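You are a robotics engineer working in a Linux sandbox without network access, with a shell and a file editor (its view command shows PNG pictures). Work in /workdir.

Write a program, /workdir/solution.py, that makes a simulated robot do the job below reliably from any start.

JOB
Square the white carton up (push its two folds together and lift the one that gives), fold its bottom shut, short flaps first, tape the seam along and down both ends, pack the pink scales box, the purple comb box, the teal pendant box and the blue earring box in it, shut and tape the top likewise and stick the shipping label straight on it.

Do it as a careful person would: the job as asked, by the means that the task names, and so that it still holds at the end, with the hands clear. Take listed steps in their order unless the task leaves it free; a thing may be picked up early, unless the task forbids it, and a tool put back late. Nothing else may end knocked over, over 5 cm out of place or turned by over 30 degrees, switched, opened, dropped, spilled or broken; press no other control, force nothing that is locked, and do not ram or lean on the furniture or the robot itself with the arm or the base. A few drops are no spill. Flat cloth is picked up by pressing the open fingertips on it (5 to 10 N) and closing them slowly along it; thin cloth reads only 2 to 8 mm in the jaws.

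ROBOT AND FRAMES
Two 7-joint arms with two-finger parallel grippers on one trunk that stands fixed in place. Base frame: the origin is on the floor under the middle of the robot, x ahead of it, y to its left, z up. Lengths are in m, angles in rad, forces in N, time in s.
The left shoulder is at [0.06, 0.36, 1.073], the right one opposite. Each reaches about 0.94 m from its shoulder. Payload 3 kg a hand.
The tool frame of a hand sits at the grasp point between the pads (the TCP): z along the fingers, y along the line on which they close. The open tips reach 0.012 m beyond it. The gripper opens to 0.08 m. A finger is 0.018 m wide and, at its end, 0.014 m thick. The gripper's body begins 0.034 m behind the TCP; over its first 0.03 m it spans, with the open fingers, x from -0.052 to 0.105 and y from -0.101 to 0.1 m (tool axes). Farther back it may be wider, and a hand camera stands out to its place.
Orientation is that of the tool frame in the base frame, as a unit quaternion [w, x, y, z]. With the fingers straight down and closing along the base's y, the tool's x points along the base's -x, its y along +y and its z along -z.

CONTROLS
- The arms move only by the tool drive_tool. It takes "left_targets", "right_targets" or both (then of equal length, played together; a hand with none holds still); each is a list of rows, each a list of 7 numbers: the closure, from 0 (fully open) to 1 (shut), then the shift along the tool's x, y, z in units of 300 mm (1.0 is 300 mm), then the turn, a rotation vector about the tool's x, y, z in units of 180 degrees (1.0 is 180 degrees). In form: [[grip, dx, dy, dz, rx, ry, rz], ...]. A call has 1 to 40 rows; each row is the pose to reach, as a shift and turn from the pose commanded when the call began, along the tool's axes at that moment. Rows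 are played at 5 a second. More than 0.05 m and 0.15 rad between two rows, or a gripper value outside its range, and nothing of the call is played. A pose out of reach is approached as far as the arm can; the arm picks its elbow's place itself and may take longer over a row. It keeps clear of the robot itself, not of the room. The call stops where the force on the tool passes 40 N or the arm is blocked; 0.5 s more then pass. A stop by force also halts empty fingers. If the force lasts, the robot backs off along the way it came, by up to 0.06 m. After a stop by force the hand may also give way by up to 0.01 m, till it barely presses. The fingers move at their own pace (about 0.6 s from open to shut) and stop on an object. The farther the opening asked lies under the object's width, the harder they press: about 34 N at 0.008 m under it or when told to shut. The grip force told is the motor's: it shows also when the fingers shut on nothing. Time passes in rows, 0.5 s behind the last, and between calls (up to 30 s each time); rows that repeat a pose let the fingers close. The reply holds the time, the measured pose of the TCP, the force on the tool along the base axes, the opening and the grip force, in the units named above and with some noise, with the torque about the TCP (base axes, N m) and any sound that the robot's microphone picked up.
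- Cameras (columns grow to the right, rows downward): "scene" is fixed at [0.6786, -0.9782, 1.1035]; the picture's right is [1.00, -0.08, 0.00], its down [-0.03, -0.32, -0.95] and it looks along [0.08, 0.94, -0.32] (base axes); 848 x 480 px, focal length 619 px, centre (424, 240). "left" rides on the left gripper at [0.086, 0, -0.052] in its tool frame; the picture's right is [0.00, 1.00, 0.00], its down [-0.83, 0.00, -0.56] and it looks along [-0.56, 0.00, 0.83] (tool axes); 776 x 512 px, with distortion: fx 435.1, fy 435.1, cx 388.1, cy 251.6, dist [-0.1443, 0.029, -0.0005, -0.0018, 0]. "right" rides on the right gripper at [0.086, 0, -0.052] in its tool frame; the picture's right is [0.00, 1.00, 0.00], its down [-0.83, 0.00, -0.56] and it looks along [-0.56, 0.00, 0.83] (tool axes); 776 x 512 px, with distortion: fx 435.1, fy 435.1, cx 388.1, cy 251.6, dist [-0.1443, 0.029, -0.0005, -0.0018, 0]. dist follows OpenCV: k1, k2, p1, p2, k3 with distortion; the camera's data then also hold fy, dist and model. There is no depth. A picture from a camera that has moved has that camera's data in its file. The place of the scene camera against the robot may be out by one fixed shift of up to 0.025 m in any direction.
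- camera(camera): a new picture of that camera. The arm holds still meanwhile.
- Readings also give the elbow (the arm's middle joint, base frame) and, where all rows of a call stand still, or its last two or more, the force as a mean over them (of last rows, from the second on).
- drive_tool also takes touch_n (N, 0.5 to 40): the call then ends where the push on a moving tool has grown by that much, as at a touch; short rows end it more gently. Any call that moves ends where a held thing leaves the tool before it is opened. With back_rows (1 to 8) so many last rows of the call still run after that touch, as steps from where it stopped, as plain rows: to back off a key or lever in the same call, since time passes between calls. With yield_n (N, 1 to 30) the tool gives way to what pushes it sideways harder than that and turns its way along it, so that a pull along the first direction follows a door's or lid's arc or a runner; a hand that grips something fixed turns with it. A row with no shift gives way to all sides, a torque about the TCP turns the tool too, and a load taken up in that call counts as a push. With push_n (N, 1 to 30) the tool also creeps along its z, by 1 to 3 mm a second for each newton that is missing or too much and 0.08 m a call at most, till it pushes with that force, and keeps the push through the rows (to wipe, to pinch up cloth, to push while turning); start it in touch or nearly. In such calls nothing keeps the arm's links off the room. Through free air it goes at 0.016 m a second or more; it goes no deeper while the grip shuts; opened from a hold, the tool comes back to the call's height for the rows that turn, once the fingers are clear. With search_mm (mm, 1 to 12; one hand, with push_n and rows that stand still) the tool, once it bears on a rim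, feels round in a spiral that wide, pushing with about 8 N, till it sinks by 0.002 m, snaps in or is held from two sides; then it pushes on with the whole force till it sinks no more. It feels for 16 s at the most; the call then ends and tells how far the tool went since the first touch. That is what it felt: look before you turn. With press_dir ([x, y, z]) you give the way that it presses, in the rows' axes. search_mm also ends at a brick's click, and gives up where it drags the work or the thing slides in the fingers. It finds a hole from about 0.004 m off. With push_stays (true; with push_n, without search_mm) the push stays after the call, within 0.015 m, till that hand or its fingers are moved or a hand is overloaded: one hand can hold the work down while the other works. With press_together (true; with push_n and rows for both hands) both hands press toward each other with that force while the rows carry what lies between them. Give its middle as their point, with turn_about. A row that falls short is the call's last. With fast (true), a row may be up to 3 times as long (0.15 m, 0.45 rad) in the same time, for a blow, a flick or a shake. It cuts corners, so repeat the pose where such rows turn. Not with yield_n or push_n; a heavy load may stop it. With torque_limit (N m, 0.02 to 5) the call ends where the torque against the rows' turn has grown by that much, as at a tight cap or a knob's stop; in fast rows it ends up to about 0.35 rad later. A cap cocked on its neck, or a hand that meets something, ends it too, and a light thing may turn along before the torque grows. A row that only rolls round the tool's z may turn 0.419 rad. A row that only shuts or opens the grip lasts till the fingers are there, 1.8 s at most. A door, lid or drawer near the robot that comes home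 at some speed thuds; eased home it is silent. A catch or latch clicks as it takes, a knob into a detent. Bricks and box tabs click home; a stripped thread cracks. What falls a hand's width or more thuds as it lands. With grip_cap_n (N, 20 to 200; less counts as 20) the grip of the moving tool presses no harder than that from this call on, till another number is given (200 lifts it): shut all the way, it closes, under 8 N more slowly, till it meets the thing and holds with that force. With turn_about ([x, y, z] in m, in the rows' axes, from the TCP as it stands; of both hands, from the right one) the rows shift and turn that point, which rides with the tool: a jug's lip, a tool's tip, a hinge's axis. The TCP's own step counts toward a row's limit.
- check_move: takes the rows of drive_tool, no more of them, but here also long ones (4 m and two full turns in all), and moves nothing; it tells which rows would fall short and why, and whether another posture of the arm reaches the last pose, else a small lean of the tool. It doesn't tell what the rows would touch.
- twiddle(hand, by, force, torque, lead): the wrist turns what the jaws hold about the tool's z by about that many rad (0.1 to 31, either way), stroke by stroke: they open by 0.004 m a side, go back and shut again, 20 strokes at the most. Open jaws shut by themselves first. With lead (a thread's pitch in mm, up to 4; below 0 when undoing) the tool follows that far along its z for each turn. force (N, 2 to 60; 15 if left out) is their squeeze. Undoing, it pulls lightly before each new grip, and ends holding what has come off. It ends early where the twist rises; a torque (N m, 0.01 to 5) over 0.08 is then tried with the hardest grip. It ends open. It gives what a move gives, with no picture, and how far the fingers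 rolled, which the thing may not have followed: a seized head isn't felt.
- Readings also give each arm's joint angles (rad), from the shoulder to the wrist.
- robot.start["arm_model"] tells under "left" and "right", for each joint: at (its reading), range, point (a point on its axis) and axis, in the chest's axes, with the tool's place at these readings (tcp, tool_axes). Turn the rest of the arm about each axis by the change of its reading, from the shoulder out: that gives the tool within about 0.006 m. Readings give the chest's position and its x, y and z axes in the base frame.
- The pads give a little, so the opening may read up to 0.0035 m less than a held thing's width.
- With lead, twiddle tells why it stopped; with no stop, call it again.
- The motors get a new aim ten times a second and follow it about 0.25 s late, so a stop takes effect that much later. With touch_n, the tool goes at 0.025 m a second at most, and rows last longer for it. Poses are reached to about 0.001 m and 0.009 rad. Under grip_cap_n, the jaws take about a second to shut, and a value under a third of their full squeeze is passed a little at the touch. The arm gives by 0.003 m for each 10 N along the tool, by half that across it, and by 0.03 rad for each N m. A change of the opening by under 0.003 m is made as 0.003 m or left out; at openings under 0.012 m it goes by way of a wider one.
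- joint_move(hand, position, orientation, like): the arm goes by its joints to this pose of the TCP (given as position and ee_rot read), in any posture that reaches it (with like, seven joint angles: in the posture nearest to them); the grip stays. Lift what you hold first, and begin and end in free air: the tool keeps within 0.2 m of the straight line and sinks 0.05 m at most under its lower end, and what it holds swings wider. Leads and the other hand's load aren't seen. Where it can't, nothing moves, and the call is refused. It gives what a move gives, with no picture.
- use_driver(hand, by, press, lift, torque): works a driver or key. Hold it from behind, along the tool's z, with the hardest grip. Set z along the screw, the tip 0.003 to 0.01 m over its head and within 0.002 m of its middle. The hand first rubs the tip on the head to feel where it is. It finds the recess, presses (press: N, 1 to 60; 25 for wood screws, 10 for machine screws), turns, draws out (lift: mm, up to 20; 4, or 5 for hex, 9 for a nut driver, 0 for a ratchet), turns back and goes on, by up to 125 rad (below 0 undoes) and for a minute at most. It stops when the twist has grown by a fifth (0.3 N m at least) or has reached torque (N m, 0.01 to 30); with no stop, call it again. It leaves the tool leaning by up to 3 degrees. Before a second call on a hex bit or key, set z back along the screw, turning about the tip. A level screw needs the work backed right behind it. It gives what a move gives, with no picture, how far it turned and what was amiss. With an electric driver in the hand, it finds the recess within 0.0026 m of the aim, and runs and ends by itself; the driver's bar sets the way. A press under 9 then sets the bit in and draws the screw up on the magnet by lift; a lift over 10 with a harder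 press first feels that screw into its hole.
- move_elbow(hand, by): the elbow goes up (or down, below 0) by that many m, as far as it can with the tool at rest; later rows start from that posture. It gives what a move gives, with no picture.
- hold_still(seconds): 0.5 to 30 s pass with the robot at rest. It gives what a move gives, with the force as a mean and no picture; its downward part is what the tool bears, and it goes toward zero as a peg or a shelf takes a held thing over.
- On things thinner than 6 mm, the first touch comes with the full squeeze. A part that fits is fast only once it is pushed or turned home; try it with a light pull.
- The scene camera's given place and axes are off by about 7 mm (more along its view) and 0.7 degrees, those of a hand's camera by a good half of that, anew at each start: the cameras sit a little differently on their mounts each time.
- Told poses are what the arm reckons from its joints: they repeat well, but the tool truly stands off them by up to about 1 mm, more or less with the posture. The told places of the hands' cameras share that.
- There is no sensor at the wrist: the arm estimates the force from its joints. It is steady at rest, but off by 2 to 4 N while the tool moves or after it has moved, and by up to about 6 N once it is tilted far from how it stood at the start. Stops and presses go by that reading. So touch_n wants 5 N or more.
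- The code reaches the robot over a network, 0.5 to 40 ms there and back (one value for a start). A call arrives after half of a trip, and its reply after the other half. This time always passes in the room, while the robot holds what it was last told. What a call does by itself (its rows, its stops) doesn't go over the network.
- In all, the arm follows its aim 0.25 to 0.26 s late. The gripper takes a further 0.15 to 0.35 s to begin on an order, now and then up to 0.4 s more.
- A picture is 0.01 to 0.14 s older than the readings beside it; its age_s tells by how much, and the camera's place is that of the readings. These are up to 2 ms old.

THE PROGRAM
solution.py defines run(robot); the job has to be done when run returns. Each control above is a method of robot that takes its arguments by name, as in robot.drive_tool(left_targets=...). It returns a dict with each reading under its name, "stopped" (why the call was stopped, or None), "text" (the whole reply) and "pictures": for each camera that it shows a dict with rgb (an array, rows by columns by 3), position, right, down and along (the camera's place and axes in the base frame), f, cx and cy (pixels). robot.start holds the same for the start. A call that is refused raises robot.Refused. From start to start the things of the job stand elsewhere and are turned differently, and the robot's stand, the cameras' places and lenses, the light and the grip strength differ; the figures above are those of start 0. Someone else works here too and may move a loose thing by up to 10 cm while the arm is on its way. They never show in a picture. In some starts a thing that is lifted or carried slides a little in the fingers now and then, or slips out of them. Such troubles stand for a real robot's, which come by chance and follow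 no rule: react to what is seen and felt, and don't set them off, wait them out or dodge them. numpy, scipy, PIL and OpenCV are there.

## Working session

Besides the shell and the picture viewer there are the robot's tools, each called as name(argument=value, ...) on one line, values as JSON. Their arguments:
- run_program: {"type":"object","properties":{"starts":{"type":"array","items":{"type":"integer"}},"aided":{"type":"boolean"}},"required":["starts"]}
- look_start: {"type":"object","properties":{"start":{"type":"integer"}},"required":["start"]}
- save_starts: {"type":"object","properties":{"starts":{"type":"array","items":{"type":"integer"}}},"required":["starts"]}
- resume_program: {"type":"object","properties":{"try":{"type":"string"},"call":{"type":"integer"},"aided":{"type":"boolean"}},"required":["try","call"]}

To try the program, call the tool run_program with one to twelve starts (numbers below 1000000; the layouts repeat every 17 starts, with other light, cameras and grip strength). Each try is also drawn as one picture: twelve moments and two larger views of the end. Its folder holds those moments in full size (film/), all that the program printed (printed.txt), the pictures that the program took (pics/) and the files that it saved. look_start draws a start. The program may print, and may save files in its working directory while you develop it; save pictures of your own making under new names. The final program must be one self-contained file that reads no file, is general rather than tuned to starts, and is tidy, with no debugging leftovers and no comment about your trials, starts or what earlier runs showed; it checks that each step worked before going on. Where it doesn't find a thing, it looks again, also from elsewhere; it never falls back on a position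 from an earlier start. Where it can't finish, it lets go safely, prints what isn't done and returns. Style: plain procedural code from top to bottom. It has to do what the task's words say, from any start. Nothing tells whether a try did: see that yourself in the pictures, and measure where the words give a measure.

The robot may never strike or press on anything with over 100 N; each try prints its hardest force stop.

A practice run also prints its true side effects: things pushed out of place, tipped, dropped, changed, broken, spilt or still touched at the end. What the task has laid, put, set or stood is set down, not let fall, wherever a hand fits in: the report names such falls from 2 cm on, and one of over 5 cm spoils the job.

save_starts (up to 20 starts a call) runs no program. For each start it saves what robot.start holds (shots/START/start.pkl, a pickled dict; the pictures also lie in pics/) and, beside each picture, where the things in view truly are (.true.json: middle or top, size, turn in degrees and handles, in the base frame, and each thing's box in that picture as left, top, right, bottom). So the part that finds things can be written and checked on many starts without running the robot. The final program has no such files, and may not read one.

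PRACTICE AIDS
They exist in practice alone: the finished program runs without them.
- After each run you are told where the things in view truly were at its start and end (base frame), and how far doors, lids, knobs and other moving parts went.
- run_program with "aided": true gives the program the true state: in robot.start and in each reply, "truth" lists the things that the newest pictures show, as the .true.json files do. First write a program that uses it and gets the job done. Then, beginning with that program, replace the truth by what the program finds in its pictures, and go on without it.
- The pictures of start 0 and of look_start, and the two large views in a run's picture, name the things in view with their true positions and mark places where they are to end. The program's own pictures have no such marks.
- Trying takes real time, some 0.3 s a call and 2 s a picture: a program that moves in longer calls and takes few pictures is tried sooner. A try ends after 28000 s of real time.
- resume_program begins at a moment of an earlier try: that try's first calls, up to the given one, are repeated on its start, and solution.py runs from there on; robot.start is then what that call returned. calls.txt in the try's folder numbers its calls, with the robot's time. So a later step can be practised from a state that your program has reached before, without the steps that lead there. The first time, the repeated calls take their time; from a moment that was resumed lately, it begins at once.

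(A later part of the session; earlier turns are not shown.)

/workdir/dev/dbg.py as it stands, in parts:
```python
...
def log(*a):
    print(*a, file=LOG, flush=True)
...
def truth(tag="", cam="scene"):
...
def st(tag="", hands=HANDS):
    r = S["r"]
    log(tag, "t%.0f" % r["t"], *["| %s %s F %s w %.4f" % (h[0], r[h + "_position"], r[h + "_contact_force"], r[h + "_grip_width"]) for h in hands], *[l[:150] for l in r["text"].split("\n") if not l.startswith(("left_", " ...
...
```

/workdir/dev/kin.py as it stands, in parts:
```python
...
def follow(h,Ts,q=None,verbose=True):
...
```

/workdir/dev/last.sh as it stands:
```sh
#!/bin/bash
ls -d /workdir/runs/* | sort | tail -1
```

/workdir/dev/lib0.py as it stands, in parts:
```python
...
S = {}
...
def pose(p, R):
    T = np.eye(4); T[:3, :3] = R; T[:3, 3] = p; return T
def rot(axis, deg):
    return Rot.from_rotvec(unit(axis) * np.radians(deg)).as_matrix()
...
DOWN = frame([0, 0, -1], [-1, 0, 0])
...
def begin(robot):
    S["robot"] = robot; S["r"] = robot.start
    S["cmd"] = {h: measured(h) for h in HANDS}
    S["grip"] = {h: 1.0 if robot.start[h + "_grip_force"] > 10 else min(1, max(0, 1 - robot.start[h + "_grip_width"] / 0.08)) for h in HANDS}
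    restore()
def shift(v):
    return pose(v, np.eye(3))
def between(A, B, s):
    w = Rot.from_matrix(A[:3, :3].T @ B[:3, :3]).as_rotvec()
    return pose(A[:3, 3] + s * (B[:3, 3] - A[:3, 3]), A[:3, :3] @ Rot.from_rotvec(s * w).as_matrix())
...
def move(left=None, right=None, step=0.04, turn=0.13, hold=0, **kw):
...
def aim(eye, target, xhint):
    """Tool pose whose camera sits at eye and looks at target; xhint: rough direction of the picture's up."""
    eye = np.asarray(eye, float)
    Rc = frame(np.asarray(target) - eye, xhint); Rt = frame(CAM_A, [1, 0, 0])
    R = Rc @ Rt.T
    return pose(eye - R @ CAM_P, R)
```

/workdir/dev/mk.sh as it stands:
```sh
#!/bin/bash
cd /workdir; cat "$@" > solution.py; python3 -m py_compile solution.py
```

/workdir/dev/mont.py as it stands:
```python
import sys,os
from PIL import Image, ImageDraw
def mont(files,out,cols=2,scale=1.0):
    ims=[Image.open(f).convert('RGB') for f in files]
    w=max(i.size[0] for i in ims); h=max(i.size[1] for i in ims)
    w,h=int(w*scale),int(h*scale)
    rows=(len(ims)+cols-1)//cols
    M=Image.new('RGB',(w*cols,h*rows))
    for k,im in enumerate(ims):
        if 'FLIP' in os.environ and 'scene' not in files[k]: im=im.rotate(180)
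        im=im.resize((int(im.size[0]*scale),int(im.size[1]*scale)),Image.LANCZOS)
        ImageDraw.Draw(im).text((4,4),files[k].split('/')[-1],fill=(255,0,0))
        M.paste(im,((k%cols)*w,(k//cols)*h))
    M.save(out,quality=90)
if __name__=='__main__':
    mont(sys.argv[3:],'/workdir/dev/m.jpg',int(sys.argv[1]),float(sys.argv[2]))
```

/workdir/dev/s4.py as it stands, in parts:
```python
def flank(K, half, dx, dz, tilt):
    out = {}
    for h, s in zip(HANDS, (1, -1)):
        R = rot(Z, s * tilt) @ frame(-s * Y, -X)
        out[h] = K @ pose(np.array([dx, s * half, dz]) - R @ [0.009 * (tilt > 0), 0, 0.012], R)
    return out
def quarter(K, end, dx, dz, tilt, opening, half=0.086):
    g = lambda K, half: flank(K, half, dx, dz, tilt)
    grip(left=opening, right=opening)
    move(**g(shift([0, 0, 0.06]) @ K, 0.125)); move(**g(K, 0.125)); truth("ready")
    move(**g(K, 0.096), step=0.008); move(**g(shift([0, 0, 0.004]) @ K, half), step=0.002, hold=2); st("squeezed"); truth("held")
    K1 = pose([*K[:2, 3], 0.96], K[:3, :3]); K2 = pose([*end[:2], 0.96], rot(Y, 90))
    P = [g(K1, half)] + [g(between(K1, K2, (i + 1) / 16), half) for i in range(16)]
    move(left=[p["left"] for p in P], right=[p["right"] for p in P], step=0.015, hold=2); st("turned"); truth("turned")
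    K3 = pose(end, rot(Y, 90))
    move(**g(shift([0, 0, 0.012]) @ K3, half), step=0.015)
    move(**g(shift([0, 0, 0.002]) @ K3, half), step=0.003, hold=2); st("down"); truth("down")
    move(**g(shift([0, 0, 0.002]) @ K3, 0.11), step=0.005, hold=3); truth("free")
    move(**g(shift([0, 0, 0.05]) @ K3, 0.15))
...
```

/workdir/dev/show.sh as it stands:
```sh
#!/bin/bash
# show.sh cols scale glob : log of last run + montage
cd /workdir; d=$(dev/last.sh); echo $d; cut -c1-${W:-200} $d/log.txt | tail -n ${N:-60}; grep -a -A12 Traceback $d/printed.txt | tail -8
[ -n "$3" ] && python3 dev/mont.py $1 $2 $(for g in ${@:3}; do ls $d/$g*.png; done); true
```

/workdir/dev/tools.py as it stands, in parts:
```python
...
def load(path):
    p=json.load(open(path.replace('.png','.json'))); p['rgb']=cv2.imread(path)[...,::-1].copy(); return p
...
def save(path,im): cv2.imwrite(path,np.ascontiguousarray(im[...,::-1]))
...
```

resume_program(try="029_start9", call=190, aided=true)

```text
start 9: the program ran to its end; ended at 347 s after 21 calls; force stops 1, the hardest at 52 N; side effects: none; picture: runs/031_start9/film.png
truly, at the start (base frame, m): white carton middle [0.725, -0.065, 0.742], turned -90.0 degrees; pink scales box middle [0.586, 0.123, 0.756], turned 176.0 degrees; white carton inside top [0.68, -0.065, 0.828], turned -90.0 degrees; purple comb box middle [0.718, 0.169, 0.752], turned 80.0 degrees; teal pendant box middle [0.59, 0.364, 0.754], turned -85.0 degrees; blue earring box middle [0.723, 0.354, 0.755], turned 147.0 degrees; shipping label middle [0.83, 0.17, 0.815], turned -90.0 degrees; white carton back bottom flap middle [0.631, -0.235, 0.752], turned to 0.0 degrees (shut 90.0, open 0.0); white carton right bottom flap middle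 [0.635, -0.27, 0.745], turned to -0.0 degrees (shut 90.0, open 0.0); white carton front bottom flap middle [0.631, -0.065, 0.742], turned to 0.0 degrees (shut 90.0, open 0.0); white carton left bottom flap middle [0.635, -0.03, 0.749], turned to 0.0 degrees (shut 90.0, open 0.0); white carton back wall middle [0.725, -0.235, 0.752], turned to 178.0 degrees (shut 90.0, open 0.0); white carton right wall middle [0.725, -0.271, 0.745], turned to 2.0 degrees (shut 90.0, open 0.0); white carton left wall middle [0.725, -0.03, 0.749], turned to 2.0 degrees (shut 90.0, open 0.0); white carton back top flap middle [0.819, -0.235, 0.752], turned to 0.0 degrees (shut 90.0, open 0.0); white carton right top flap middle [0.815, -0.27, 0.745], turned to -0.0 degrees (shut 90.0, open 0.0)
truly, at the end (base frame, m): white carton middle [0.667, -0.076, 0.792], turned -3.0 degrees; pink scales box middle [0.586, 0.123, 0.756], turned 176.0 degrees; teal pendant box middle [0.59, 0.364, 0.754], turned -85.0 degrees; blue earring box middle [0.723, 0.354, 0.755], turned 147.0 degrees; shipping label middle [0.83, 0.17, 0.815], turned -90.0 degrees; white carton front top flap middle [0.667, -0.075, 0.886], turned to -1.2 degrees (shut 90.0, open 0.0); white carton back top flap middle [0.656, -0.207, 0.854], turned to 75.0 degrees (shut 90.0, open 0.0); white carton back wall middle [0.654, -0.249, 0.792], turned to 88.9 degrees (shut 90.0, open 0.0); white carton right top flap middle [0.783, -0.169, 0.882], turned to -1.4 degrees (shut 90.0, open 0.0); white carton left top flap middle [0.54, -0.156, 0.882], turned to 1.2 degrees (shut 90.0, open 0.0); white carton back bottom flap middle [0.656, -0.206, 0.742], turned to 90.2 degrees (shut 90.0, open 0.0); teal tape gun middle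 [0.735, -0.474, 0.769], turned 2.0 degrees; white carton right wall middle [0.782, -0.169, 0.792], turned to 91.1 degrees (shut 90.0, open 0.0); white carton left wall middle [0.539, -0.156, 0.792], turned to 91.1 degrees (shut 90.0, open 0.0); label feeder middle [0.856, 0.17, 0.777], turned -90.0 degrees
truly, parts that move: white carton back bottom flap turns from 90 (shut) to 0 (open) degrees: 0 at the start, 0 to 90.3 on the way, 90.2 at the end; white carton right bottom flap turns from 90 (shut) to 0 (open) degrees: -0 at the start, -0 to 90 on the way, 90 at the end; white carton front bottom flap turns from 90 (shut) to 0 (open) degrees: 0 at the start, 0 to 90.2 on the way, 90.2 at the end; white carton left bottom flap turns from 90 (shut) to 0 (open) degrees: 0 at the start, 0 to 0 on the way, 0 at the end; white carton back wall turns from 90 (shut) to 0 (open) degrees: 178 at the start, 88.9 to 178 on the way, 88.9 at the end; white carton right wall turns from 90 (shut) to 0 (open) degrees: 2 at the start, 2 to 91.1 on the way, 91.1 at the end; white carton left wall turns from 90 (shut) to 0 (open) degrees: 2 at the start, 2 to 91.1 on the way, 91.1 at the end; white carton back top flap turns from 90 (shut) to 0 (open) degrees: 0 at the start, 0 to 134.3 on the way, 75 at the end
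```

```bash
cd /workdir; N=60 W=200 dev/show.sh 2 0.8 v00
```

```text
/workdir/runs/031_start9
restored 313.4 313.5
up t316 | l [0.6681, -0.0429, 0.9803] F [-3.2, 11.1, -0.9] w 0.0699 | r [0.6694, -0.2495, 0.9791] F [0.7, -7.3, -0.7] w 0.0703
turned t319 | l [0.6651, -0.0424, 0.996] F [-2.1, 9.2, -0.8] w 0.0699 | r [0.6653, -0.2491, 0.9962] F [-0.6, -6.7, -2.1] w 0.0703
      [-0.517, 1.021, 1.281, 1.847, 1.372, 0.216, -0.264] [-1.138, 0.749, 1.189, 2.107, 1.033, 0.771, -0.021]
turned 15 t321 | l [0.6652, -0.0423, 0.9975] F [-2.0, 7.6, -1.6] w 0.0699 | r [0.6655, -0.2491, 0.9967] F [-1.2, -6.9, -1.1] w 0.0701
      [-0.506, 0.988, 1.258, 1.848, 1.349, 0.236, -0.164] [-1.127, 0.735, 1.178, 2.101, 1.031, 0.778, 0.037]
turned 16 t322 | l [0.665, -0.0423, 0.9976] F [-2.6, 8.7, 0.3] w 0.0699 | r [0.6656, -0.2492, 0.9967] F [-1.2, -6.8, -2.2] w 0.0701
      [-0.497, 0.963, 1.237, 1.848, 1.325, 0.26, -0.084] [-1.115, 0.723, 1.162, 2.093, 1.018, 0.799, 0.099]
turned 17 t323 | l [0.6651, -0.0425, 0.9977] F [-2.5, 8.4, -0.6] w 0.0699 | r [0.6665, -0.2493, 0.9973] F [-1.6, -5.9, -2.3] w 0.0701
      [-0.487, 0.942, 1.22, 1.848, 1.314, 0.271, -0.009] [-1.1, 0.709, 1.145, 2.08, 1.0, 0.819, 0.168]
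turned 18 t324 | l [0.6651, -0.0423, 0.998] F [-1.8, 8.8, -1.3] w 0.0699 | r [0.6663, -0.2491, 0.9975] F [-1.6, -6.6, -2.4] w 0.0701
      [-0.473, 0.913, 1.194, 1.848, 1.288, 0.297, 0.089] [-1.098, 0.709, 1.145, 2.075, 0.977, 0.822, 0.227]
turned 19 t325 | l [0.6657, -0.042, 0.998] F [-1.1, 9.2, -0.2] w 0.0699 | r [0.666, -0.2487, 0.9982] F [-1.4, -6.8, -2.4] w 0.0701
      [-0.464, 0.894, 1.169, 1.845, 1.265, 0.326, 0.166] [-1.086, 0.693, 1.133, 2.07, 0.967, 0.834, 0.29]
turned 20 t326 | l [0.666, -0.0419, 0.9982] F [-1.9, 7.7, -1.5] w 0.0699 | r [0.6661, -0.2486, 0.9978] F [-0.6, -6.0, -2.0] w 0.0701
      [-0.449, 0.869, 1.143, 1.843, 1.241, 0.349, 0.257] [-1.072, 0.688, 1.117, 2.058, 0.955, 0.857, 0.346]
turned 21 t328 | l [0.6662, -0.0425, 0.998] F [-1.9, 8.8, -0.7] w 0.0699 | r [0.6667, -0.2491, 0.9984] F [-0.6, -7.0, -2.0] w 0.0701
      [-0.438, 0.857, 1.127, 1.84, 1.229, 0.367, 0.319] [-1.059, 0.675, 1.101, 2.049, 0.944, 0.873, 0.407]
turned 22 t329 | l [0.6649, -0.0447, 0.9981] F [-2.4, 4.3, -1.4] w 0.0697 | r [0.6663, -0.2464, 0.9985] F [-0.7, -2.6, -0.4] w 0.0700
      [-0.421, 0.838, 1.101, 1.834, 1.204, 0.396, 0.408] [-1.045, 0.67, 1.091, 2.044, 0.941, 0.883, 0.459]
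turned 23 t330 | l [0.6651, -0.0447, 0.9981] F [-2.0, 3.4, -1.4] w 0.0697 | r [0.6664, -0.2465, 0.9986] F [-1.0, -2.1, 0.0] w 0.0700
      [-0.407, 0.82, 1.079, 1.829, 1.185, 0.419, 0.483] [-1.031, 0.663, 1.077, 2.033, 0.93, 0.901, 0.517]
turned 24 t331 | l [0.6652, -0.0452, 0.9976] F [-2.4, 4.5, -0.8] w 0.0697 | r [0.6667, -0.2463, 0.9982] F [-0.6, -1.5, 0.7] w 0.0700
      [-0.396, 0.813, 1.059, 1.824, 1.171, 0.443, 0.548] [-1.019, 0.66, 1.061, 2.023, 0.918, 0.918, 0.569]
turned t333 | l [0.6659, -0.0452, 0.9926] F [-1.0, 3.3, -2.0] w 0.0697 | r [0.6669, -0.2465, 0.9935] F [0.5, -1.0, 0.4] w 0.0700
      [-0.311, 0.771, 0.915, 1.759, 1.051, 0.641, 1.056] [-0.908, 0.661, 0.939, 1.92, 0.824, 1.079, 1.009]
  #1 t [0.682, -0.082, 0.792] yaw -9.0 tilt 90 Bb=90.3 Bt=1.2 ft=0.8 lt=1.2 lw=91.1 gun [0.735, -0.474, 0.769] 2.0 0
   STOP ['stopped in row 7 (right hand): the force on the tool passed its limit at 52 N (the readings are from after the stop); the commanded pose is now the measured one']
down t344 | l [0.6638, -0.0444, 0.8284] F [-2.1, 3.6, -0.7] w 0.0697 | r [0.6654, -0.2474, 0.8288] F [-0.6, -2.4, 4.1] w 0.0700 stops so far: 1, the hardest at 52 N
  #2 down [0.658, -0.193, 0.919] yaw -3.0 tilt 152 Bb=90.2 Bt=134.3 fb=90.2 lt=1.2 lw=91.1 rb=90.0 gun [0.735, -0.474, 0.769] 2.0 0
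  #3 free [0.659, -0.22, 0.92] yaw -4.0 tilt 155 Bb=90.2 Bt=133.5 fb=90.2 lt=1.2 lw=91.1 rb=90.0 gun [0.735, -0.474, 0.769] 2.0 0
  #4 free [0.667, -0.076, 0.792] yaw -3.0 tilt 90 Bb=90.2 Bt=75.0 ft=-1.2 lt=1.2 lw=91.1 rt=-1.4 gun [0.735, -0.474, 0.769] 2.0 0
```

```bash
cd /workdir; cat > dev/p.py <<'EOF'
def run(robot):
    begin(robot)
    K = pose([0.70, -0.145, 0.8635], np.eye(3)); end = [0.645, -0.145, 0.7933]; half = 0.086
    g = lambda K, half: flank(K, half, -0.037, 0.02, 20)
    K1 = pose([*K[:2, 3], 0.96], K[:3, :3]); K2 = pose([*end[:2], 0.96], rot(Y, 90))
    move(**g(K1, half), step=0.015, hold=2); st("up"); truth("up", "left"); truth("up", "right")
    P = [g(between(K1, K2, (i + 1) / 32), half) for i in range(18)]
    move(left=[p["left"] for p in P], right=[p["right"] for p in P], hold=2); st("turned"); truth("t", "left"); truth("t", "right")
    for k in np.arange(19, 25, 0.5):
        move(**g(between(K1, K2, k / 32), half)); st("turned %.1f" % k); log(S["r"]["left_wrist_torque"], S["r"]["right_wrist_torque"]); T = truth("t")
        if T["white carton"]["centre"][2] < 0.9: return
EOF
dev/mk.sh dev/lib0.py dev/dbg.py dev/s[1-4].py dev/p.py
```

```text
(no output)
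```

resume_program(try="029_start9", call=190, aided=true)

```text
start 9: the program ran to its end; ended at 327 s after 22 calls; force stops 0; side effects: none; picture: runs/032_start9/film.png
truly, at the start (base frame, m): white carton middle [0.725, -0.065, 0.742], turned -90.0 degrees; pink scales box middle [0.586, 0.123, 0.756], turned 176.0 degrees; white carton inside top [0.68, -0.065, 0.828], turned -90.0 degrees; purple comb box middle [0.718, 0.169, 0.752], turned 80.0 degrees; teal pendant box middle [0.59, 0.364, 0.754], turned -85.0 degrees; blue earring box middle [0.723, 0.354, 0.755], turned 147.0 degrees; shipping label middle [0.83, 0.17, 0.815], turned -90.0 degrees; white carton back bottom flap middle [0.631, -0.235, 0.752], turned to 0.0 degrees (shut 90.0, open 0.0); white carton right bottom flap middle [0.635, -0.27, 0.745], turned to -0.0 degrees (shut 90.0, open 0.0); white carton front bottom flap middle [0.631, -0.065, 0.742], turned to 0.0 degrees (shut 90.0, open 0.0); white carton left bottom flap middle [0.635, -0.03, 0.749], turned to 0.0 degrees (shut 90.0, open 0.0); white carton back wall middle [0.725, -0.235, 0.752], turned to 178.0 degrees (shut 90.0, open 0.0); white carton right wall middle [0.725, -0.271, 0.745], turned to 2.0 degrees (shut 90.0, open 0.0); white carton left wall middle [0.725, -0.03, 0.749], turned to 2.0 degrees (shut 90.0, open 0.0); white carton back top flap middle [0.819, -0.235, 0.752], turned to 0.0 degrees (shut 90.0, open 0.0); white carton right top flap middle [0.815, -0.27, 0.745], turned to -0.0 degrees (shut 90.0, open 0.0)
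truly, at the end (base frame, m): white carton middle [0.657, -0.046, 0.791], turned 6.0 degrees; pink scales box middle [0.586, 0.123, 0.756], turned 176.0 degrees; purple comb box middle [0.718, 0.169, 0.752], turned 80.0 degrees; teal pendant box middle [0.59, 0.364, 0.754], turned -85.0 degrees; blue earring box middle [0.723, 0.354, 0.755], turned 147.0 degrees; shipping label middle [0.83, 0.17, 0.815], turned -90.0 degrees; white carton back top flap middle [0.67, -0.197, 0.917], turned to 0.7 degrees (shut 90.0, open 0.0); white carton front top flap middle [0.655, -0.029, 0.884], turned to 1.1 degrees (shut 90.0, open 0.0); white carton right top flap middle [0.784, -0.1, 0.896], turned to -0.1 degrees (shut 90.0, open 0.0); white carton back wall middle [0.672, -0.215, 0.825], turned to 88.8 degrees (shut 90.0, open 0.0); white carton left top flap middle [0.542, -0.127, 0.897], turned to 0.9 degrees (shut 90.0, open 0.0); white carton right wall middle [0.785, -0.117, 0.808], turned to 91.2 degrees (shut 90.0, open 0.0); white carton left wall middle [0.543, -0.144, 0.808], turned to 91.2 degrees (shut 90.0, open 0.0); white carton front bottom flap middle [0.662, -0.097, 0.75], turned to 90.3 degrees (shut 90.0, open 0.0); white carton right bottom flap middle [0.743, -0.13, 0.762], turned to 90.0 degrees (shut 90.0, open 0.0); white carton left bottom flap middle [0.587, -0.149, 0.763], turned to 90.0 degrees (shut 90.0, open 0.0)
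truly, parts that move: white carton back bottom flap turns from 90 (shut) to 0 (open) degrees: 0 at the start, 0 to 90.3 on the way, 90.3 at the end; white carton right bottom flap turns from 90 (shut) to 0 (open) degrees: -0 at the start, -0 to 90 on the way, 90 at the end; white carton front bottom flap turns from 90 (shut) to 0 (open) degrees: 0 at the start, 0 to 90.3 on the way, 90.3 at the end; white carton left bottom flap turns from 90 (shut) to 0 (open) degrees: 0 at the start, 0 to 90.8 on the way, 90 at the end; white carton back wall turns from 90 (shut) to 0 (open) degrees: 178 at the start, 88.8 to 178 on the way, 88.8 at the end; white carton right wall turns from 90 (shut) to 0 (open) degrees: 2 at the start, 2 to 91.2 on the way, 91.2 at the end; white carton left wall turns from 90 (shut) to 0 (open) degrees: 2 at the start, 2 to 91.2 on the way, 91.2 at the end; white carton back top flap turns from 90 (shut) to 0 (open) degrees: 0 at the start, 0 to 1 on the way, 0.7 at the end
```

```bash
cd /workdir; N=60 W=200 dev/show.sh 3 0.7 v00
```

```text
/workdir/runs/032_start9
restored 313.4 313.5
up t316 | l [0.6683, -0.0428, 0.9804] F [-2.9, 10.8, -0.7] w 0.0699 | r [0.6692, -0.2492, 0.9792] F [0.9, -7.5, -0.7] w 0.0703
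  #1 up [0.699, -0.059, 0.958] yaw 73.0 tilt 90 Bt=1.0 gun [0.735, -0.474, 0.769] 2.0 0
  #2 up [0.699, -0.059, 0.958] yaw 74.0 tilt 90 Bt=1.0 gun [0.735, -0.474, 0.769] 2.0 0
turned t320 | l [0.6653, -0.0425, 0.9983] F [-1.1, 8.8, 0.3] w 0.0699 | r [0.6663, -0.2493, 0.9975] F [-1.6, -7.0, -1.4] w 0.0701
  #3 t [0.668, -0.059, 0.961] yaw 1.0 tilt 90 Bt=1.0 gun [0.735, -0.474, 0.769] 2.0 0
  #4 t [0.668, -0.059, 0.961] yaw 1.0 tilt 90 Bt=1.0 gun [0.735, -0.474, 0.769] 2.0 0
turned 19.0 t321 | l [0.665, -0.0423, 0.9983] F [-2.8, 9.0, -0.3] w 0.0699 | r [0.6659, -0.2493, 0.9979] F [-1.2, -6.9, -1.9] w 0.0701
[-0.12, -0.14, 0.67] [-0.06, -0.23, 0.25]
  #5 t [0.665, -0.059, 0.961] yaw 1.0 tilt 90 Bb=90.3 Bt=1.0 lb=90.8 lt=1.2 lw=91.0 gun [0.735, -0.474, 0.769] 2.0 0
turned 19.5 t322 | l [0.6654, -0.0422, 0.9982] F [-2.7, 9.6, -1.4] w 0.0699 | r [0.6656, -0.249, 0.9979] F [-1.5, -6.4, -0.9] w 0.0701
[-0.2, -0.21, 0.53] [-0.08, -0.28, 0.19]
  #6 t [0.665, -0.059, 0.961] yaw 1.0 tilt 90 Bb=90.3 Bt=1.0 lb=90.8 lt=1.2 lw=91.0 gun [0.735, -0.474, 0.769] 2.0 0
turned 20.0 t323 | l [0.6663, -0.0419, 0.9974] F [-1.0, 7.6, -0.5] w 0.0699 | r [0.6664, -0.2487, 0.9979] F [-1.1, -6.5, -1.3] w 0.0701
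[-0.05, -0.3, 0.43] [-0.13, -0.2, 0.15]
  #7 t [0.665, -0.058, 0.96] yaw 1.0 tilt 90 Bb=90.3 Bt=1.0 lb=90.7 lt=1.2 lw=91.0 gun [0.735, -0.474, 0.769] 2.0 0
turned 20.5 t324 | l [0.666, -0.0424, 0.9984] F [-1.7, 7.9, -1.2] w 0.0699 | r [0.6665, -0.2489, 0.9983] F [-1.3, -7.4, -1.9] w 0.0701
[-0.06, -0.29, 0.65] [-0.04, -0.2, 0.17]
  #8 t [0.664, -0.059, 0.961] yaw 1.0 tilt 90 Bb=90.3 Bt=1.0 lb=90.7 lt=1.2 lw=91.0 gun [0.735, -0.474, 0.769] 2.0 0
turned 21.0 t324 | l [0.6662, -0.0423, 0.9987] F [-0.7, 8.2, -0.8] w 0.0699 | r [0.6667, -0.249, 0.9982] F [-1.6, -6.0, -1.8] w 0.0701
[-0.13, -0.16, 0.55] [0.05, -0.18, 0.08]
  #9 t [0.663, -0.059, 0.961] yaw 1.0 tilt 90 Bb=90.3 Bt=1.0 lb=90.7 lt=1.2 lw=91.0 gun [0.735, -0.474, 0.769] 2.0 0
turned 21.5 t325 | l [0.666, -0.0426, 0.9983] F [-1.8, 8.1, -1.2] w 0.0699 | r [0.6675, -0.2499, 0.9984] F [-0.8, -6.3, -0.7] w 0.0700
[0.06, -0.22, 0.14] [0.07, -0.3, -0.01]
  #10 t [0.662, -0.055, 0.961] yaw 0.0 tilt 96 Bb=90.3 Bt=1.0 lb=90.6 lt=1.2 lw=91.0 gun [0.735, -0.474, 0.769] 2.0 0
turned 22.0 t326 | l [0.6653, -0.0425, 0.9979] F [-2.1, 8.7, -0.7] w 0.0699 | r [0.6673, -0.2494, 0.9983] F [0.2, -6.5, -0.6] w 0.0700
[0.05, -0.1, 0.23] [-0.03, -0.35, 0.16]
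  #11 t [0.66, -0.056, 0.96] yaw 0.0 tilt 95 Bb=90.3 Bt=1.0 lb=90.6 lt=1.2 lw=91.0 gun [0.735, -0.474, 0.769] 2.0 0
turned 22.5 t327 | l [0.6648, -0.0454, 0.9981] F [-2.7, 5.2, -0.6] w 0.0697 | r [0.667, -0.2465, 0.9985] F [1.0, -1.9, -0.2] w 0.0700
[-0.05, -0.17, 0.52] [-0.01, -0.23, 0.02]
  #12 t [0.656, -0.048, 0.793] yaw 6.0 tilt 79 Bt=0.7 ft=1.1 lt=0.9 lw=91.2 gun [0.735, -0.474, 0.769] 2.0 0
```

View /workdir/dev/m.jpg

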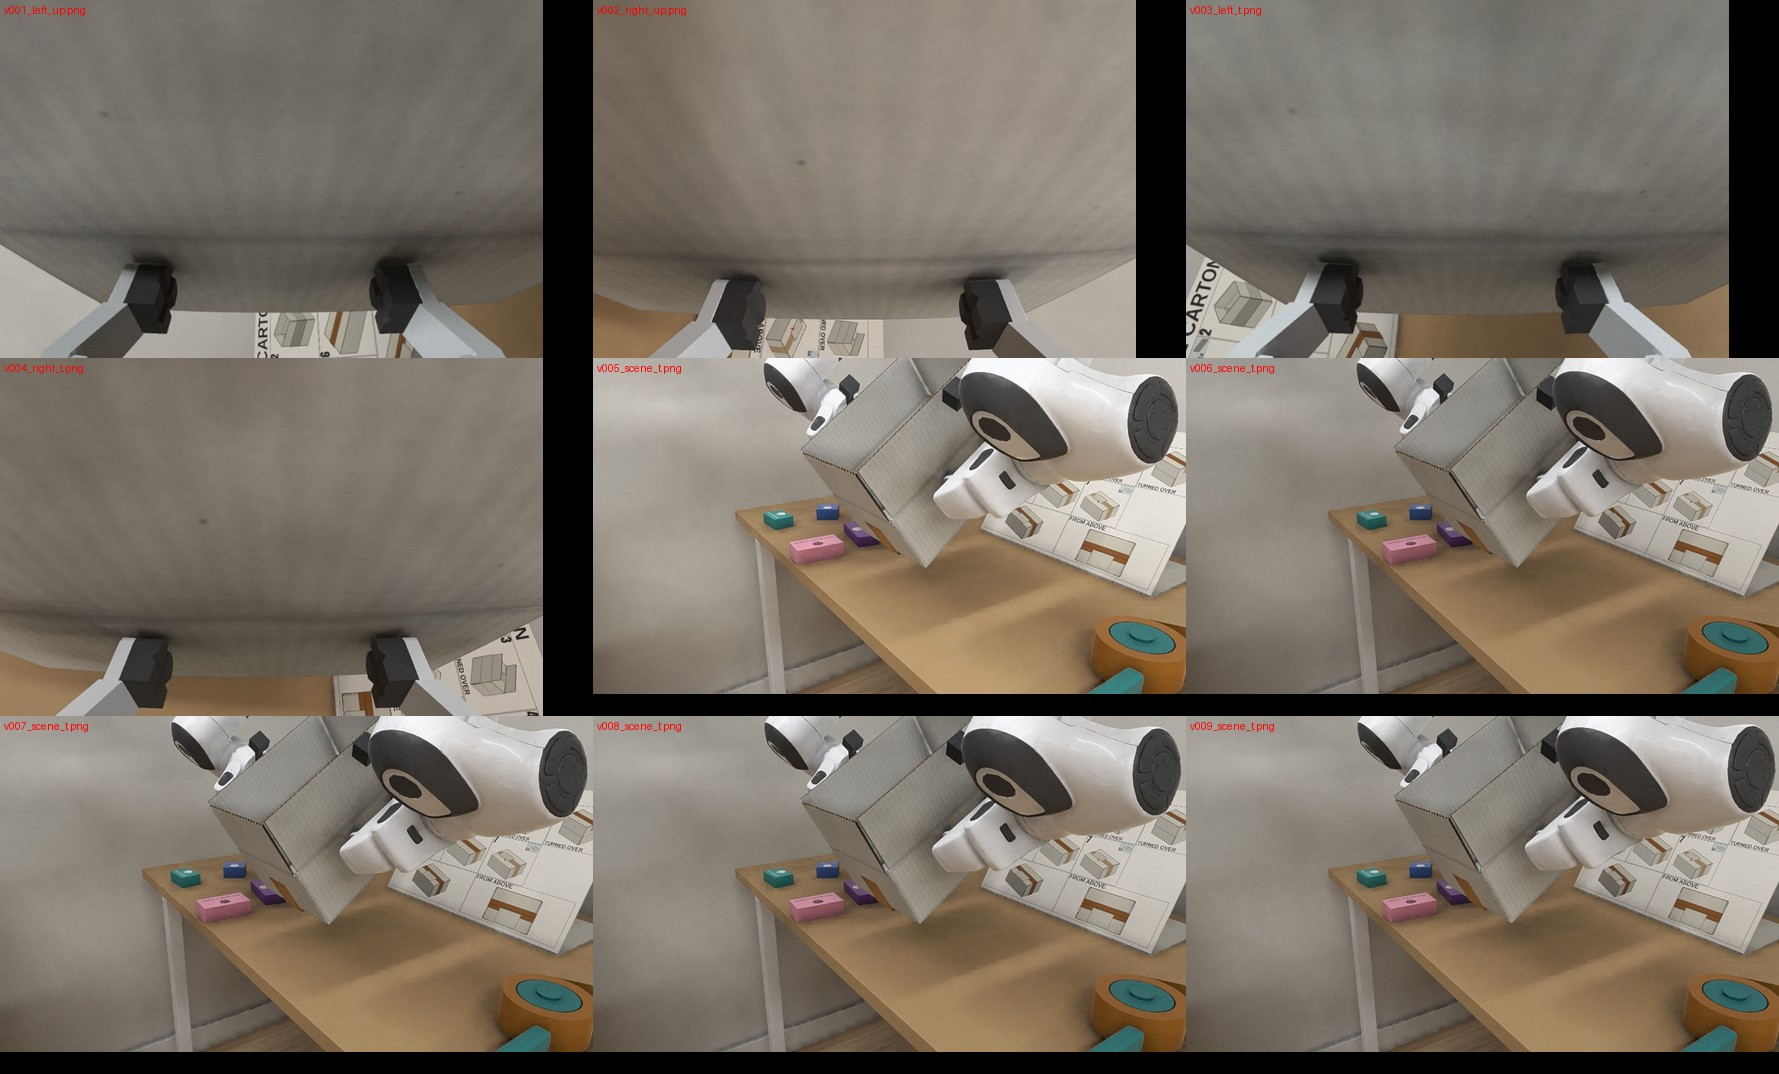

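```bash
cd /workdir; cat > dev/p.py <<'EOF'
def run(robot):
    begin(robot)
    K = pose([0.70, -0.145, 0.8635], np.eye(3)); end = [0.645, -0.145, 0.7933]; half = 0.086
    g = lambda K, half: flank(K, half, -0.037, 0.02, 20)
    K1 = pose([*K[:2, 3], 0.96], K[:3, :3]); K2 = pose([*end[:2], 0.96], rot(Y, 90))
    move(**g(K1, half), step=0.015, hold=2); st("up")
    for d in (-0.08, 0, -0.08, 0, -0.08, 0):
        move(**g(shift([d, 0, 0]) @ K1, half), step=0.015, hold=2); st("side"); T = truth("t")
        if T["white carton"]["centre"][2] < 0.9: return
    for k in np.arange(2, 33, 2):
        move(**g(between(K1, K2, k / 32), half)); st("turned %.1f" % k); T = truth("t")
        if T["white carton"]["centre"][2] < 0.9: return
EOF
dev/mk.sh dev/lib0.py dev/dbg.py dev/s[1-4].py dev/p.py
```

```text
(no output)
```

resume_program(try="029_start9", call=190, aided=true)

```text
start 9: the program ran to its end; ended at 339 s after 37 calls; force stops 0; side effects: none; picture: runs/033_start9/film.png
truly, at the start (base frame, m): white carton middle [0.725, -0.065, 0.742], turned -90.0 degrees; pink scales box middle [0.586, 0.123, 0.756], turned 176.0 degrees; white carton inside top [0.68, -0.065, 0.828], turned -90.0 degrees; purple comb box middle [0.718, 0.169, 0.752], turned 80.0 degrees; teal pendant box middle [0.59, 0.364, 0.754], turned -85.0 degrees; blue earring box middle [0.723, 0.354, 0.755], turned 147.0 degrees; shipping label middle [0.83, 0.17, 0.815], turned -90.0 degrees; white carton back bottom flap middle [0.631, -0.235, 0.752], turned to 0.0 degrees (shut 90.0, open 0.0); white carton right bottom flap middle [0.635, -0.27, 0.745], turned to -0.0 degrees (shut 90.0, open 0.0); white carton front bottom flap middle [0.631, -0.065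, 0.742], turned to 0.0 degrees (shut 90.0, open 0.0); white carton left bottom flap middle [0.635, -0.03, 0.749], turned to 0.0 degrees (shut 90.0, open 0.0); white carton back wall middle [0.725, -0.235, 0.752], turned to 178.0 degrees (shut 90.0, open 0.0); white carton right wall middle [0.725, -0.271, 0.745], turned to 2.0 degrees (shut 90.0, open 0.0); white carton left wall middle [0.725, -0.03, 0.749], turned to 2.0 degrees (shut 90.0, open 0.0); white carton back top flap middle [0.819, -0.235, 0.752], turned to 0.0 degrees (shut 90.0, open 0.0); white carton right top flap middle [0.815, -0.27, 0.745], turned to -0.0 degrees (shut 90.0, open 0.0)
truly, at the end (base frame, m): white carton middle [0.545, -0.059, 0.793], turned -12.0 degrees; pink scales box middle [0.586, 0.123, 0.756], turned 176.0 degrees; white carton inside top [0.528, -0.147, 0.754], turned -12.0 degrees; purple comb box middle [0.718, 0.169, 0.752], turned 80.0 degrees; teal pendant box middle [0.59, 0.364, 0.754], turned -85.0 degrees; blue earring box middle [0.723, 0.354, 0.755], turned 147.0 degrees; shipping label middle [0.83, 0.17, 0.815], turned -90.0 degrees; white carton right top flap middle [0.642, -0.161, 0.893], turned to 0.1 degrees (shut 90.0, open 0.0); white carton front top flap middle [0.542, -0.052, 0.886], turned to 0.9 degrees (shut 90.0, open 0.0); white carton back top flap middle [0.504, -0.22, 0.898], turned to 0.9 degrees (shut 90.0, open 0.0); white carton right wall middle [0.644, -0.168, 0.803], turned to 90.9 degrees (shut 90.0, open 0.0); white carton back wall middle [0.506, -0.228, 0.804], turned to 89.1 degrees (shut 90.0, open 0.0); white carton right bottom flap middle [0.604, -0.162, 0.755], turned to 90.0 degrees (shut 90.0, open 0.0); white carton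 front bottom flap middle [0.537, -0.104, 0.745], turned to 90.3 degrees (shut 90.0, open 0.0); white carton left top flap middle [0.404, -0.112, 0.883], turned to 0.8 degrees (shut 90.0, open 0.0); white carton back bottom flap middle [0.516, -0.189, 0.751], turned to 90.2 degrees (shut 90.0, open 0.0)
truly, parts that move: white carton back bottom flap turns from 90 (shut) to 0 (open) degrees: 0 at the start, 0 to 90.2 on the way, 90.2 at the end; white carton right bottom flap turns from 90 (shut) to 0 (open) degrees: -0 at the start, -0 to 91.8 on the way, 90 at the end; white carton front bottom flap turns from 90 (shut) to 0 (open) degrees: 0 at the start, 0 to 90.3 on the way, 90.3 at the end; white carton left bottom flap turns from 90 (shut) to 0 (open) degrees: 0 at the start, 0 to 90.5 on the way, 90 at the end; white carton back wall turns from 90 (shut) to 0 (open) degrees: 178 at the start, 89 to 178 on the way, 89.1 at the end; white carton right wall turns from 90 (shut) to 0 (open) degrees: 2 at the start, 2 to 91 on the way, 90.9 at the end; white carton left wall turns from 90 (shut) to 0 (open) degrees: 2 at the start, 2 to 91 on the way, 90.9 at the end; white carton back top flap turns from 90 (shut) to 0 (open) degrees: 0 at the start, 0 to 1 on the way, 0.9 at the end
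```

```bash
cd /workdir; N=60 W=130 dev/show.sh
```

```text
/workdir/runs/033_start9
restored 313.4 313.5
up t316 | l [0.6681, -0.0429, 0.9803] F [-3.2, 11.1, -0.9] w 0.0699 | r [0.6694, -0.2495, 0.9791] F [0.7, -7.3, -0.7] w 0.0703
side t318 | l [0.5886, -0.0426, 0.9802] F [-2.4, 11.1, 0.2] w 0.0699 | r [0.5897, -0.2493, 0.9802] F [0.9, -8.9, -1.8] w 0.0703
  #1 t [0.619, -0.059, 0.958] yaw 55.0 tilt 89 Bt=1.0 lt=1.2 rb=91.8 gun [0.735, -0.474, 0.769] 2.0 0
side t320 | l [0.6682, -0.0427, 0.98] F [-3.1, 11.0, 0.5] w 0.0699 | r [0.6695, -0.2492, 0.9796] F [0.3, -8.6, -1.3] w 0.0703
  #2 t [0.698, -0.058, 0.958] yaw 37.0 tilt 90 Bt=1.0 lt=1.2 lw=91.0 rb=91.7 gun [0.735, -0.474, 0.769] 2.0 0
side t322 | l [0.5885, -0.0427, 0.9807] F [-3.2, 11.3, 0.5] w 0.0699 | r [0.5892, -0.2493, 0.9807] F [0.1, -7.7, -0.9] w 0.0703
  #3 t [0.618, -0.059, 0.958] yaw 36.0 tilt 89 Bt=1.0 lt=1.2 rb=91.6 gun [0.735, -0.474, 0.769] 2.0 0
side t324 | l [0.6684, -0.0426, 0.98] F [-3.9, 8.8, -0.3] w 0.0699 | r [0.67, -0.2495, 0.979] F [0.0, -9.0, -1.2] w 0.0701
  #4 t [0.698, -0.059, 0.957] yaw 18.0 tilt 90 Bt=1.0 lt=1.2 lw=91.0 rb=91.4 gun [0.735, -0.474, 0.769] 2.0 0
side t327 | l [0.5881, -0.0431, 0.9808] F [-2.2, 9.9, 1.0] w 0.0699 | r [0.5892, -0.2496, 0.9805] F [1.3, -7.9, -2.1] w 0.0703
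  #5 t [0.617, -0.059, 0.958] yaw 24.0 tilt 89 Bt=1.0 lt=1.2 lw=91.0 rb=91.3 gun [0.735, -0.474, 0.769] 2.0 0
side t329 | l [0.6684, -0.0424, 0.9798] F [-4.2, 10.5, -0.3] w 0.0699 | r [0.6694, -0.2492, 0.9791] F [-0.6, -8.4, -1.2] w 0.0703
  #6 t [0.697, -0.058, 0.957] yaw 16.0 tilt 90 Bt=1.0 lt=1.2 lw=91.0 rb=91.2 gun [0.735, -0.474, 0.769] 2.0 0
turned 2.0 t330 | l [0.6676, -0.0429, 0.983] F [-3.8, 10.7, 1.0] w 0.0699 | r [0.6684, -0.2496, 0.9827] F [-0.2, -9.2, -1.7] w 0.0
  #7 t [0.694, -0.059, 0.957] yaw 3.0 tilt 90 Bt=1.0 lt=1.2 lw=91.0 gun [0.735, -0.474, 0.769] 2.0 0
turned 4.0 t331 | l [0.6664, -0.0428, 0.9862] F [-2.3, 11.1, 0.5] w 0.0699 | r [0.6676, -0.2493, 0.9855] F [0.4, -8.4, -0.7] w 0.0
  #8 t [0.69, -0.058, 0.958] yaw 2.0 tilt 90 Bt=1.0 lt=1.2 lw=90.9 gun [0.735, -0.474, 0.769] 2.0 0
turned 6.0 t331 | l [0.6657, -0.0424, 0.9887] F [-1.7, 9.7, -0.2] w 0.0699 | r [0.666, -0.2491, 0.9884] F [-0.2, -8.2, -0.6] w 0.0
  #9 t [0.686, -0.058, 0.958] yaw 2.0 tilt 90 Bt=1.0 lt=1.2 lw=90.9 gun [0.735, -0.474, 0.769] 2.0 0
turned 8.0 t332 | l [0.6655, -0.0426, 0.9908] F [-2.8, 9.7, -0.4] w 0.0699 | r [0.6662, -0.2491, 0.9902] F [0.5, -6.7, -0.3] w 0.0
  #10 t [0.683, -0.058, 0.958] yaw 1.0 tilt 90 Bt=1.0 lt=1.2 lw=90.9 gun [0.735, -0.474, 0.769] 2.0 0
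turned 10.0 t333 | l [0.6651, -0.0422, 0.9931] F [-2.4, 8.2, -2.7] w 0.0699 | r [0.6655, -0.249, 0.9927] F [1.0, -6.7, -0.2] w 0.0
  #11 t [0.679, -0.058, 0.959] yaw 1.0 tilt 90 Bt=1.0 lt=1.2 lw=90.9 gun [0.735, -0.474, 0.769] 2.0 0
turned 12.0 t334 | l [0.6645, -0.0421, 0.9947] F [-1.0, 10.8, -0.5] w 0.0699 | r [0.6656, -0.2486, 0.9944] F [-0.3, -7.8, -1.2] w 
  #12 t [0.675, -0.058, 0.959] yaw 1.0 tilt 91 Bt=1.0 lb=90.5 lt=1.2 lw=90.9 gun [0.735, -0.474, 0.769] 2.0 0
turned 14.0 t335 | l [0.6652, -0.0428, 0.9959] F [-1.6, 9.9, -1.5] w 0.0699 | r [0.6656, -0.2495, 0.9962] F [-2.0, -8.6, 0.4] w 0.
  #13 t [0.672, -0.059, 0.96] yaw 1.0 tilt 91 Bt=1.0 lb=90.4 lt=1.2 lw=90.9 gun [0.735, -0.474, 0.769] 2.0 0
turned 16.0 t336 | l [0.6651, -0.0423, 0.9971] F [-0.9, 8.1, -1.6] w 0.0699 | r [0.6661, -0.249, 0.9966] F [-1.4, -7.0, -0.2] w 0.
  #14 t [0.668, -0.058, 0.961] yaw 1.0 tilt 91 Bt=1.0 lb=90.4 lt=1.2 lw=90.9 gun [0.735, -0.474, 0.769] 2.0 0
turned 18.0 t336 | l [0.6649, -0.0422, 0.9978] F [-1.3, 8.1, -1.3] w 0.0699 | r [0.6659, -0.2486, 0.9976] F [-0.4, -6.7, -0.8] w 0
  #15 t [0.665, -0.058, 0.961] yaw 1.0 tilt 91 Bt=1.0 lb=90.4 lt=1.2 lw=90.9 gun [0.735, -0.474, 0.769] 2.0 0
turned 20.0 t337 | l [0.6658, -0.042, 0.9981] F [-1.8, 8.6, -1.2] w 0.0699 | r [0.6662, -0.2487, 0.9981] F [-0.5, -6.4, -0.7] w 0.
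  #16 t [0.662, -0.058, 0.962] yaw 1.0 tilt 91 Bb=90.2 Bt=1.0 lb=90.3 lt=1.2 lw=90.9 gun [0.735, -0.474, 0.769] 2.0 0
turned 22.0 t338 | l [0.6655, -0.0423, 0.9983] F [-2.8, 9.2, -1.7] w 0.0697 | r [0.6674, -0.2496, 0.9982] F [-0.1, -6.2, 0.7] w 0.
  #17 t [0.659, -0.056, 0.959] yaw 0.0 tilt 95 Bb=90.2 Bt=1.0 lb=90.3 lt=1.2 lw=90.9 gun [0.735, -0.474, 0.769] 2.0 0
turned 24.0 t339 | l [0.6653, -0.0456, 0.9976] F [-2.2, 3.6, -1.5] w 0.0697 | r [0.6674, -0.2462, 0.998] F [-1.0, -1.8, 1.4] w 0.0
  #18 t [0.547, -0.058, 0.792] yaw -11.0 tilt 85 Bt=0.9 ft=0.9 lt=0.8 lw=90.9 gun [0.735, -0.474, 0.769] 2.0 0
```

```bash
cd /workdir; python3 - <<'EOF'
from PIL import Image
import json
M=Image.new('RGB',(1500,700))
for i,n in enumerate(['v009','v010','v011']):
    f='runs/032_start9/%s_scene_t'%n
    M.paste(Image.open(f+'.png').crop((270,0,570,420)).resize((500,700),Image.LANCZOS),(500*i,0))
    print(n,[(t['name'][13:],t['centre']) for t in json.load(open(f+'.json'))['truth'] if 'carton' in t['name']])
M.save('dev/m.jpg')
EOF
```

```text
v009 [('', [0.663, -0.059, 0.961]), ('back wall', [0.663, -0.232, 0.958]), ('back top flap', [0.614, -0.233, 1.039]), ('front top flap', [0.614, -0.06, 1.041]), ('back bottom flap', [0.689, -0.188, 0.916]), ('right top flap', [0.72, -0.145, 1.1]), ('left bottom flap', [0.62, -0.146, 0.879]), ('left wall', [0.559, -0.147, 0.896]), ('left top flap', [0.513, -0.148, 0.974])]
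v010 [('', [0.662, -0.055, 0.961]), ('back top flap', [0.624, -0.237, 1.023]), ('back wall', [0.67, -0.227, 0.942]), ('front top flap', [0.616, -0.066, 1.041]), ('back bottom flap', [0.692, -0.179, 0.903]), ('right wall', [0.772, -0.141, 1.012]), ('right top flap', [0.727, -0.151, 1.09]), ('left bottom flap', [0.621, -0.137, 0.872]), ('left wall', [0.56, -0.142, 0.891]), ('left top flap', [0.517, -0.152, 0.969])]
v011 [('', [0.66, -0.056, 0.96]), ('back top flap', [0.622, -0.237, 1.027]), ('back wall', [0.665, -0.229, 0.944]), ('front top flap', [0.617, -0.065, 1.043]), ('back bottom flap', [0.686, -0.181, 0.903]), ('right top flap', [0.729, -0.15, 1.088]), ('left bottom flap', [0.614, -0.139, 0.875]), ('left wall', [0.554, -0.143, 0.896]), ('left top flap', [0.514, -0.152, 0.976])]
```

View /workdir/dev/m.jpg

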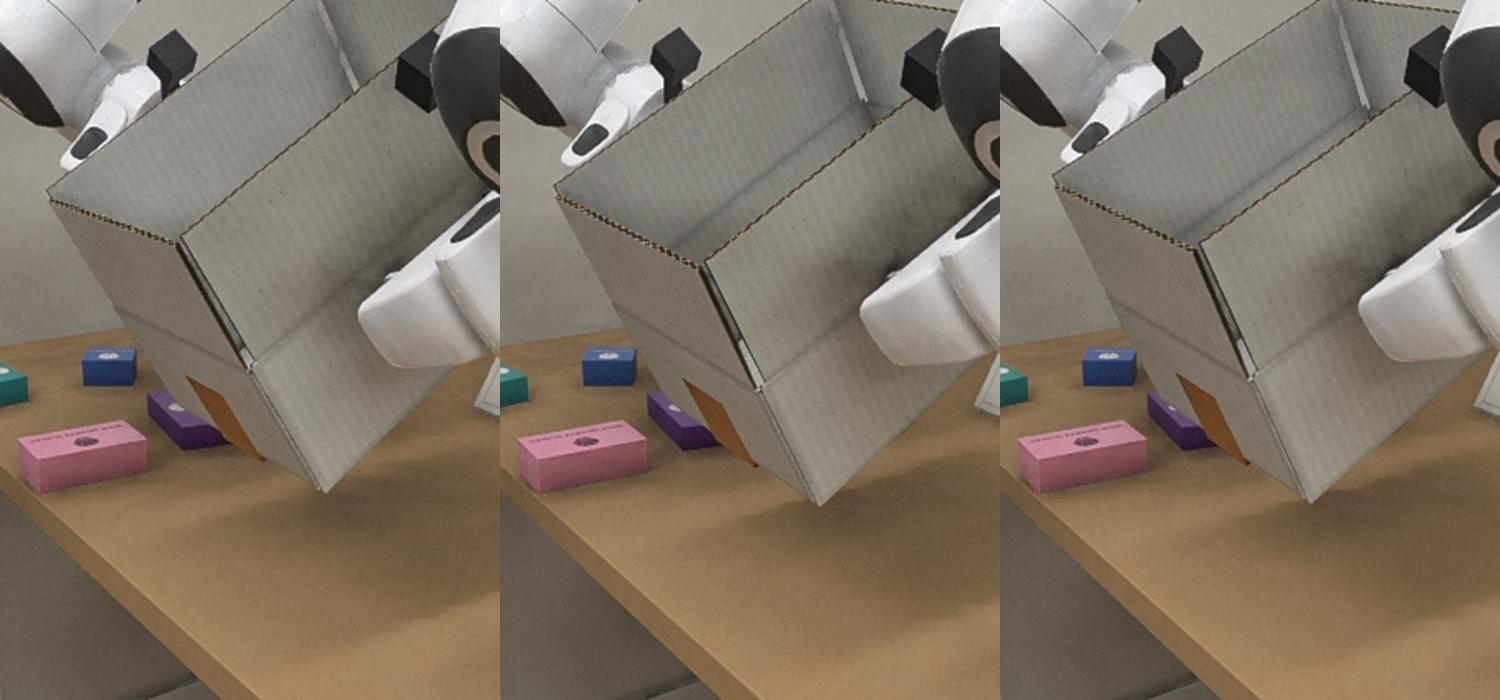

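```bash
cd /workdir
python3 - <<'EOF'
s=open('/workdir/dev/s4.py').read()
a=s.index('    K1 = pose([*K[:2, 3], 0.96]'); b=s.index('    move(**g(shift([0, 0, 0.002]) @ K3, 0.11)')
s=s[:a]+'''    tumble(K, end, g, half)
def tumble(K, end, g, half):
    K3 = pose(end, rot(Y, 90)); P = []
    for s in np.linspace(0, 1, 25)[1:]:
        T = between(K, K3, s); a = s * np.pi / 2
        T[2, 3] = 0.744 + (K[2, 3] - 0.74) * np.cos(a) + (end[2] - 0.74) * np.sin(a); P.append(g(T, half))
    move(left=[p["left"] for p in P], right=[p["right"] for p in P], step=0.015, hold=2); st("turned"); truth("turned")
    move(**g(shift([0, 0, 0.002]) @ K3, half), step=0.003, hold=2); st("down"); truth("down")
'''+s[b:]
open('/workdir/dev/s4.py','w').write(s)
EOF
cat > dev/p.py <<'EOF'
def run(robot):
    begin(robot)
    K = pose([0.70, -0.145, 0.8635], np.eye(3)); end = [0.645, -0.145, 0.7933]
    tumble(K, end, lambda K, half: flank(K, half, -0.037, 0.02, 20), 0.0855)
    move(left=shift([0, 0.03, 0.15]) @ S["cmd"]["left"], right=shift([0, -0.03, 0.15]) @ S["cmd"]["right"]); truth("up")
    move(right=pose([0.55, -0.45, 1.05], DOWN), left=aim([0.62, 0.12, 0.93], [0.8, 0.17, 0.81], Z)); truth("label", "left")
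    move(left=aim([0.80, -0.0, 0.90], [0.81, 0.17, 0.80], -Z)); truth("label", "left")
EOF
dev/mk.sh dev/lib0.py dev/dbg.py dev/s[1-4].py dev/p.py; python3 - <<'EOF'
import sys; sys.path.insert(0,'/workdir/dev')
exec(open('/workdir/dev/lib0.py').read()); X,Y,Z=np.eye(3)
import kin
np.set_printoptions(suppress=True)
for T in (aim([0.62, 0.12, 0.93], [0.8, 0.17, 0.81], Z),aim([0.62, 0.12, 0.93], [0.8, 0.17, 0.81], -Z),aim([0.80, -0.0, 0.90], [0.81, 0.17, 0.80], -Z),aim([0.66, 0.26, 0.85], [0.8, 0.17, 0.81], -Z)):
    print(T.round(2)); kin.follow('left',[T])
EOF
```

```text
[[-0.02  0.27  0.96  0.67]
 [-0.01 -0.96  0.27  0.13]
 [ 1.    0.    0.02  0.85]
 [ 0.    0.    0.    1.  ]]
left [0.672 0.134 0.845] err 0.000 worst 0.000 [ 0.73  0.73 -0.16  2.06 -2.21  1.29 -0.22] margin 0.65 j5
[[-0.89 -0.27  0.38  0.72]
 [-0.25  0.96  0.11  0.15]
 [-0.4   0.   -0.92  0.92]
 [ 0.    0.    0.    1.  ]]
left [0.716 0.147 0.916] err 0.000 worst 0.000 [ 0.4   0.49 -0.08  1.9  -0.45  0.45  0.99] margin 1.03 j6
[[-0.05 -1.    0.03  0.81]
 [-0.9   0.06  0.43  0.1 ]
 [-0.43  0.   -0.9   0.89]
 [ 0.    0.    0.    1.  ]]
left [0.806 0.1   0.89 ] err 0.014 worst 0.014 [ 0.61  1.23 -0.48  0.65  0.04  1.46  1.9 ] margin 0.17 j7
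[[-0.62  0.54  0.57  0.74]
 [ 0.4   0.84 -0.37  0.21]
 [-0.68  0.   -0.74  0.87]
 [ 0.    0.    0.    1.  ]]
left [0.743 0.207 0.87 ] err 0.000 worst 0.000 [-0.37  0.75  0.65  2.03  0.22 -0.19 -0.82] margin 0.39 j6
```

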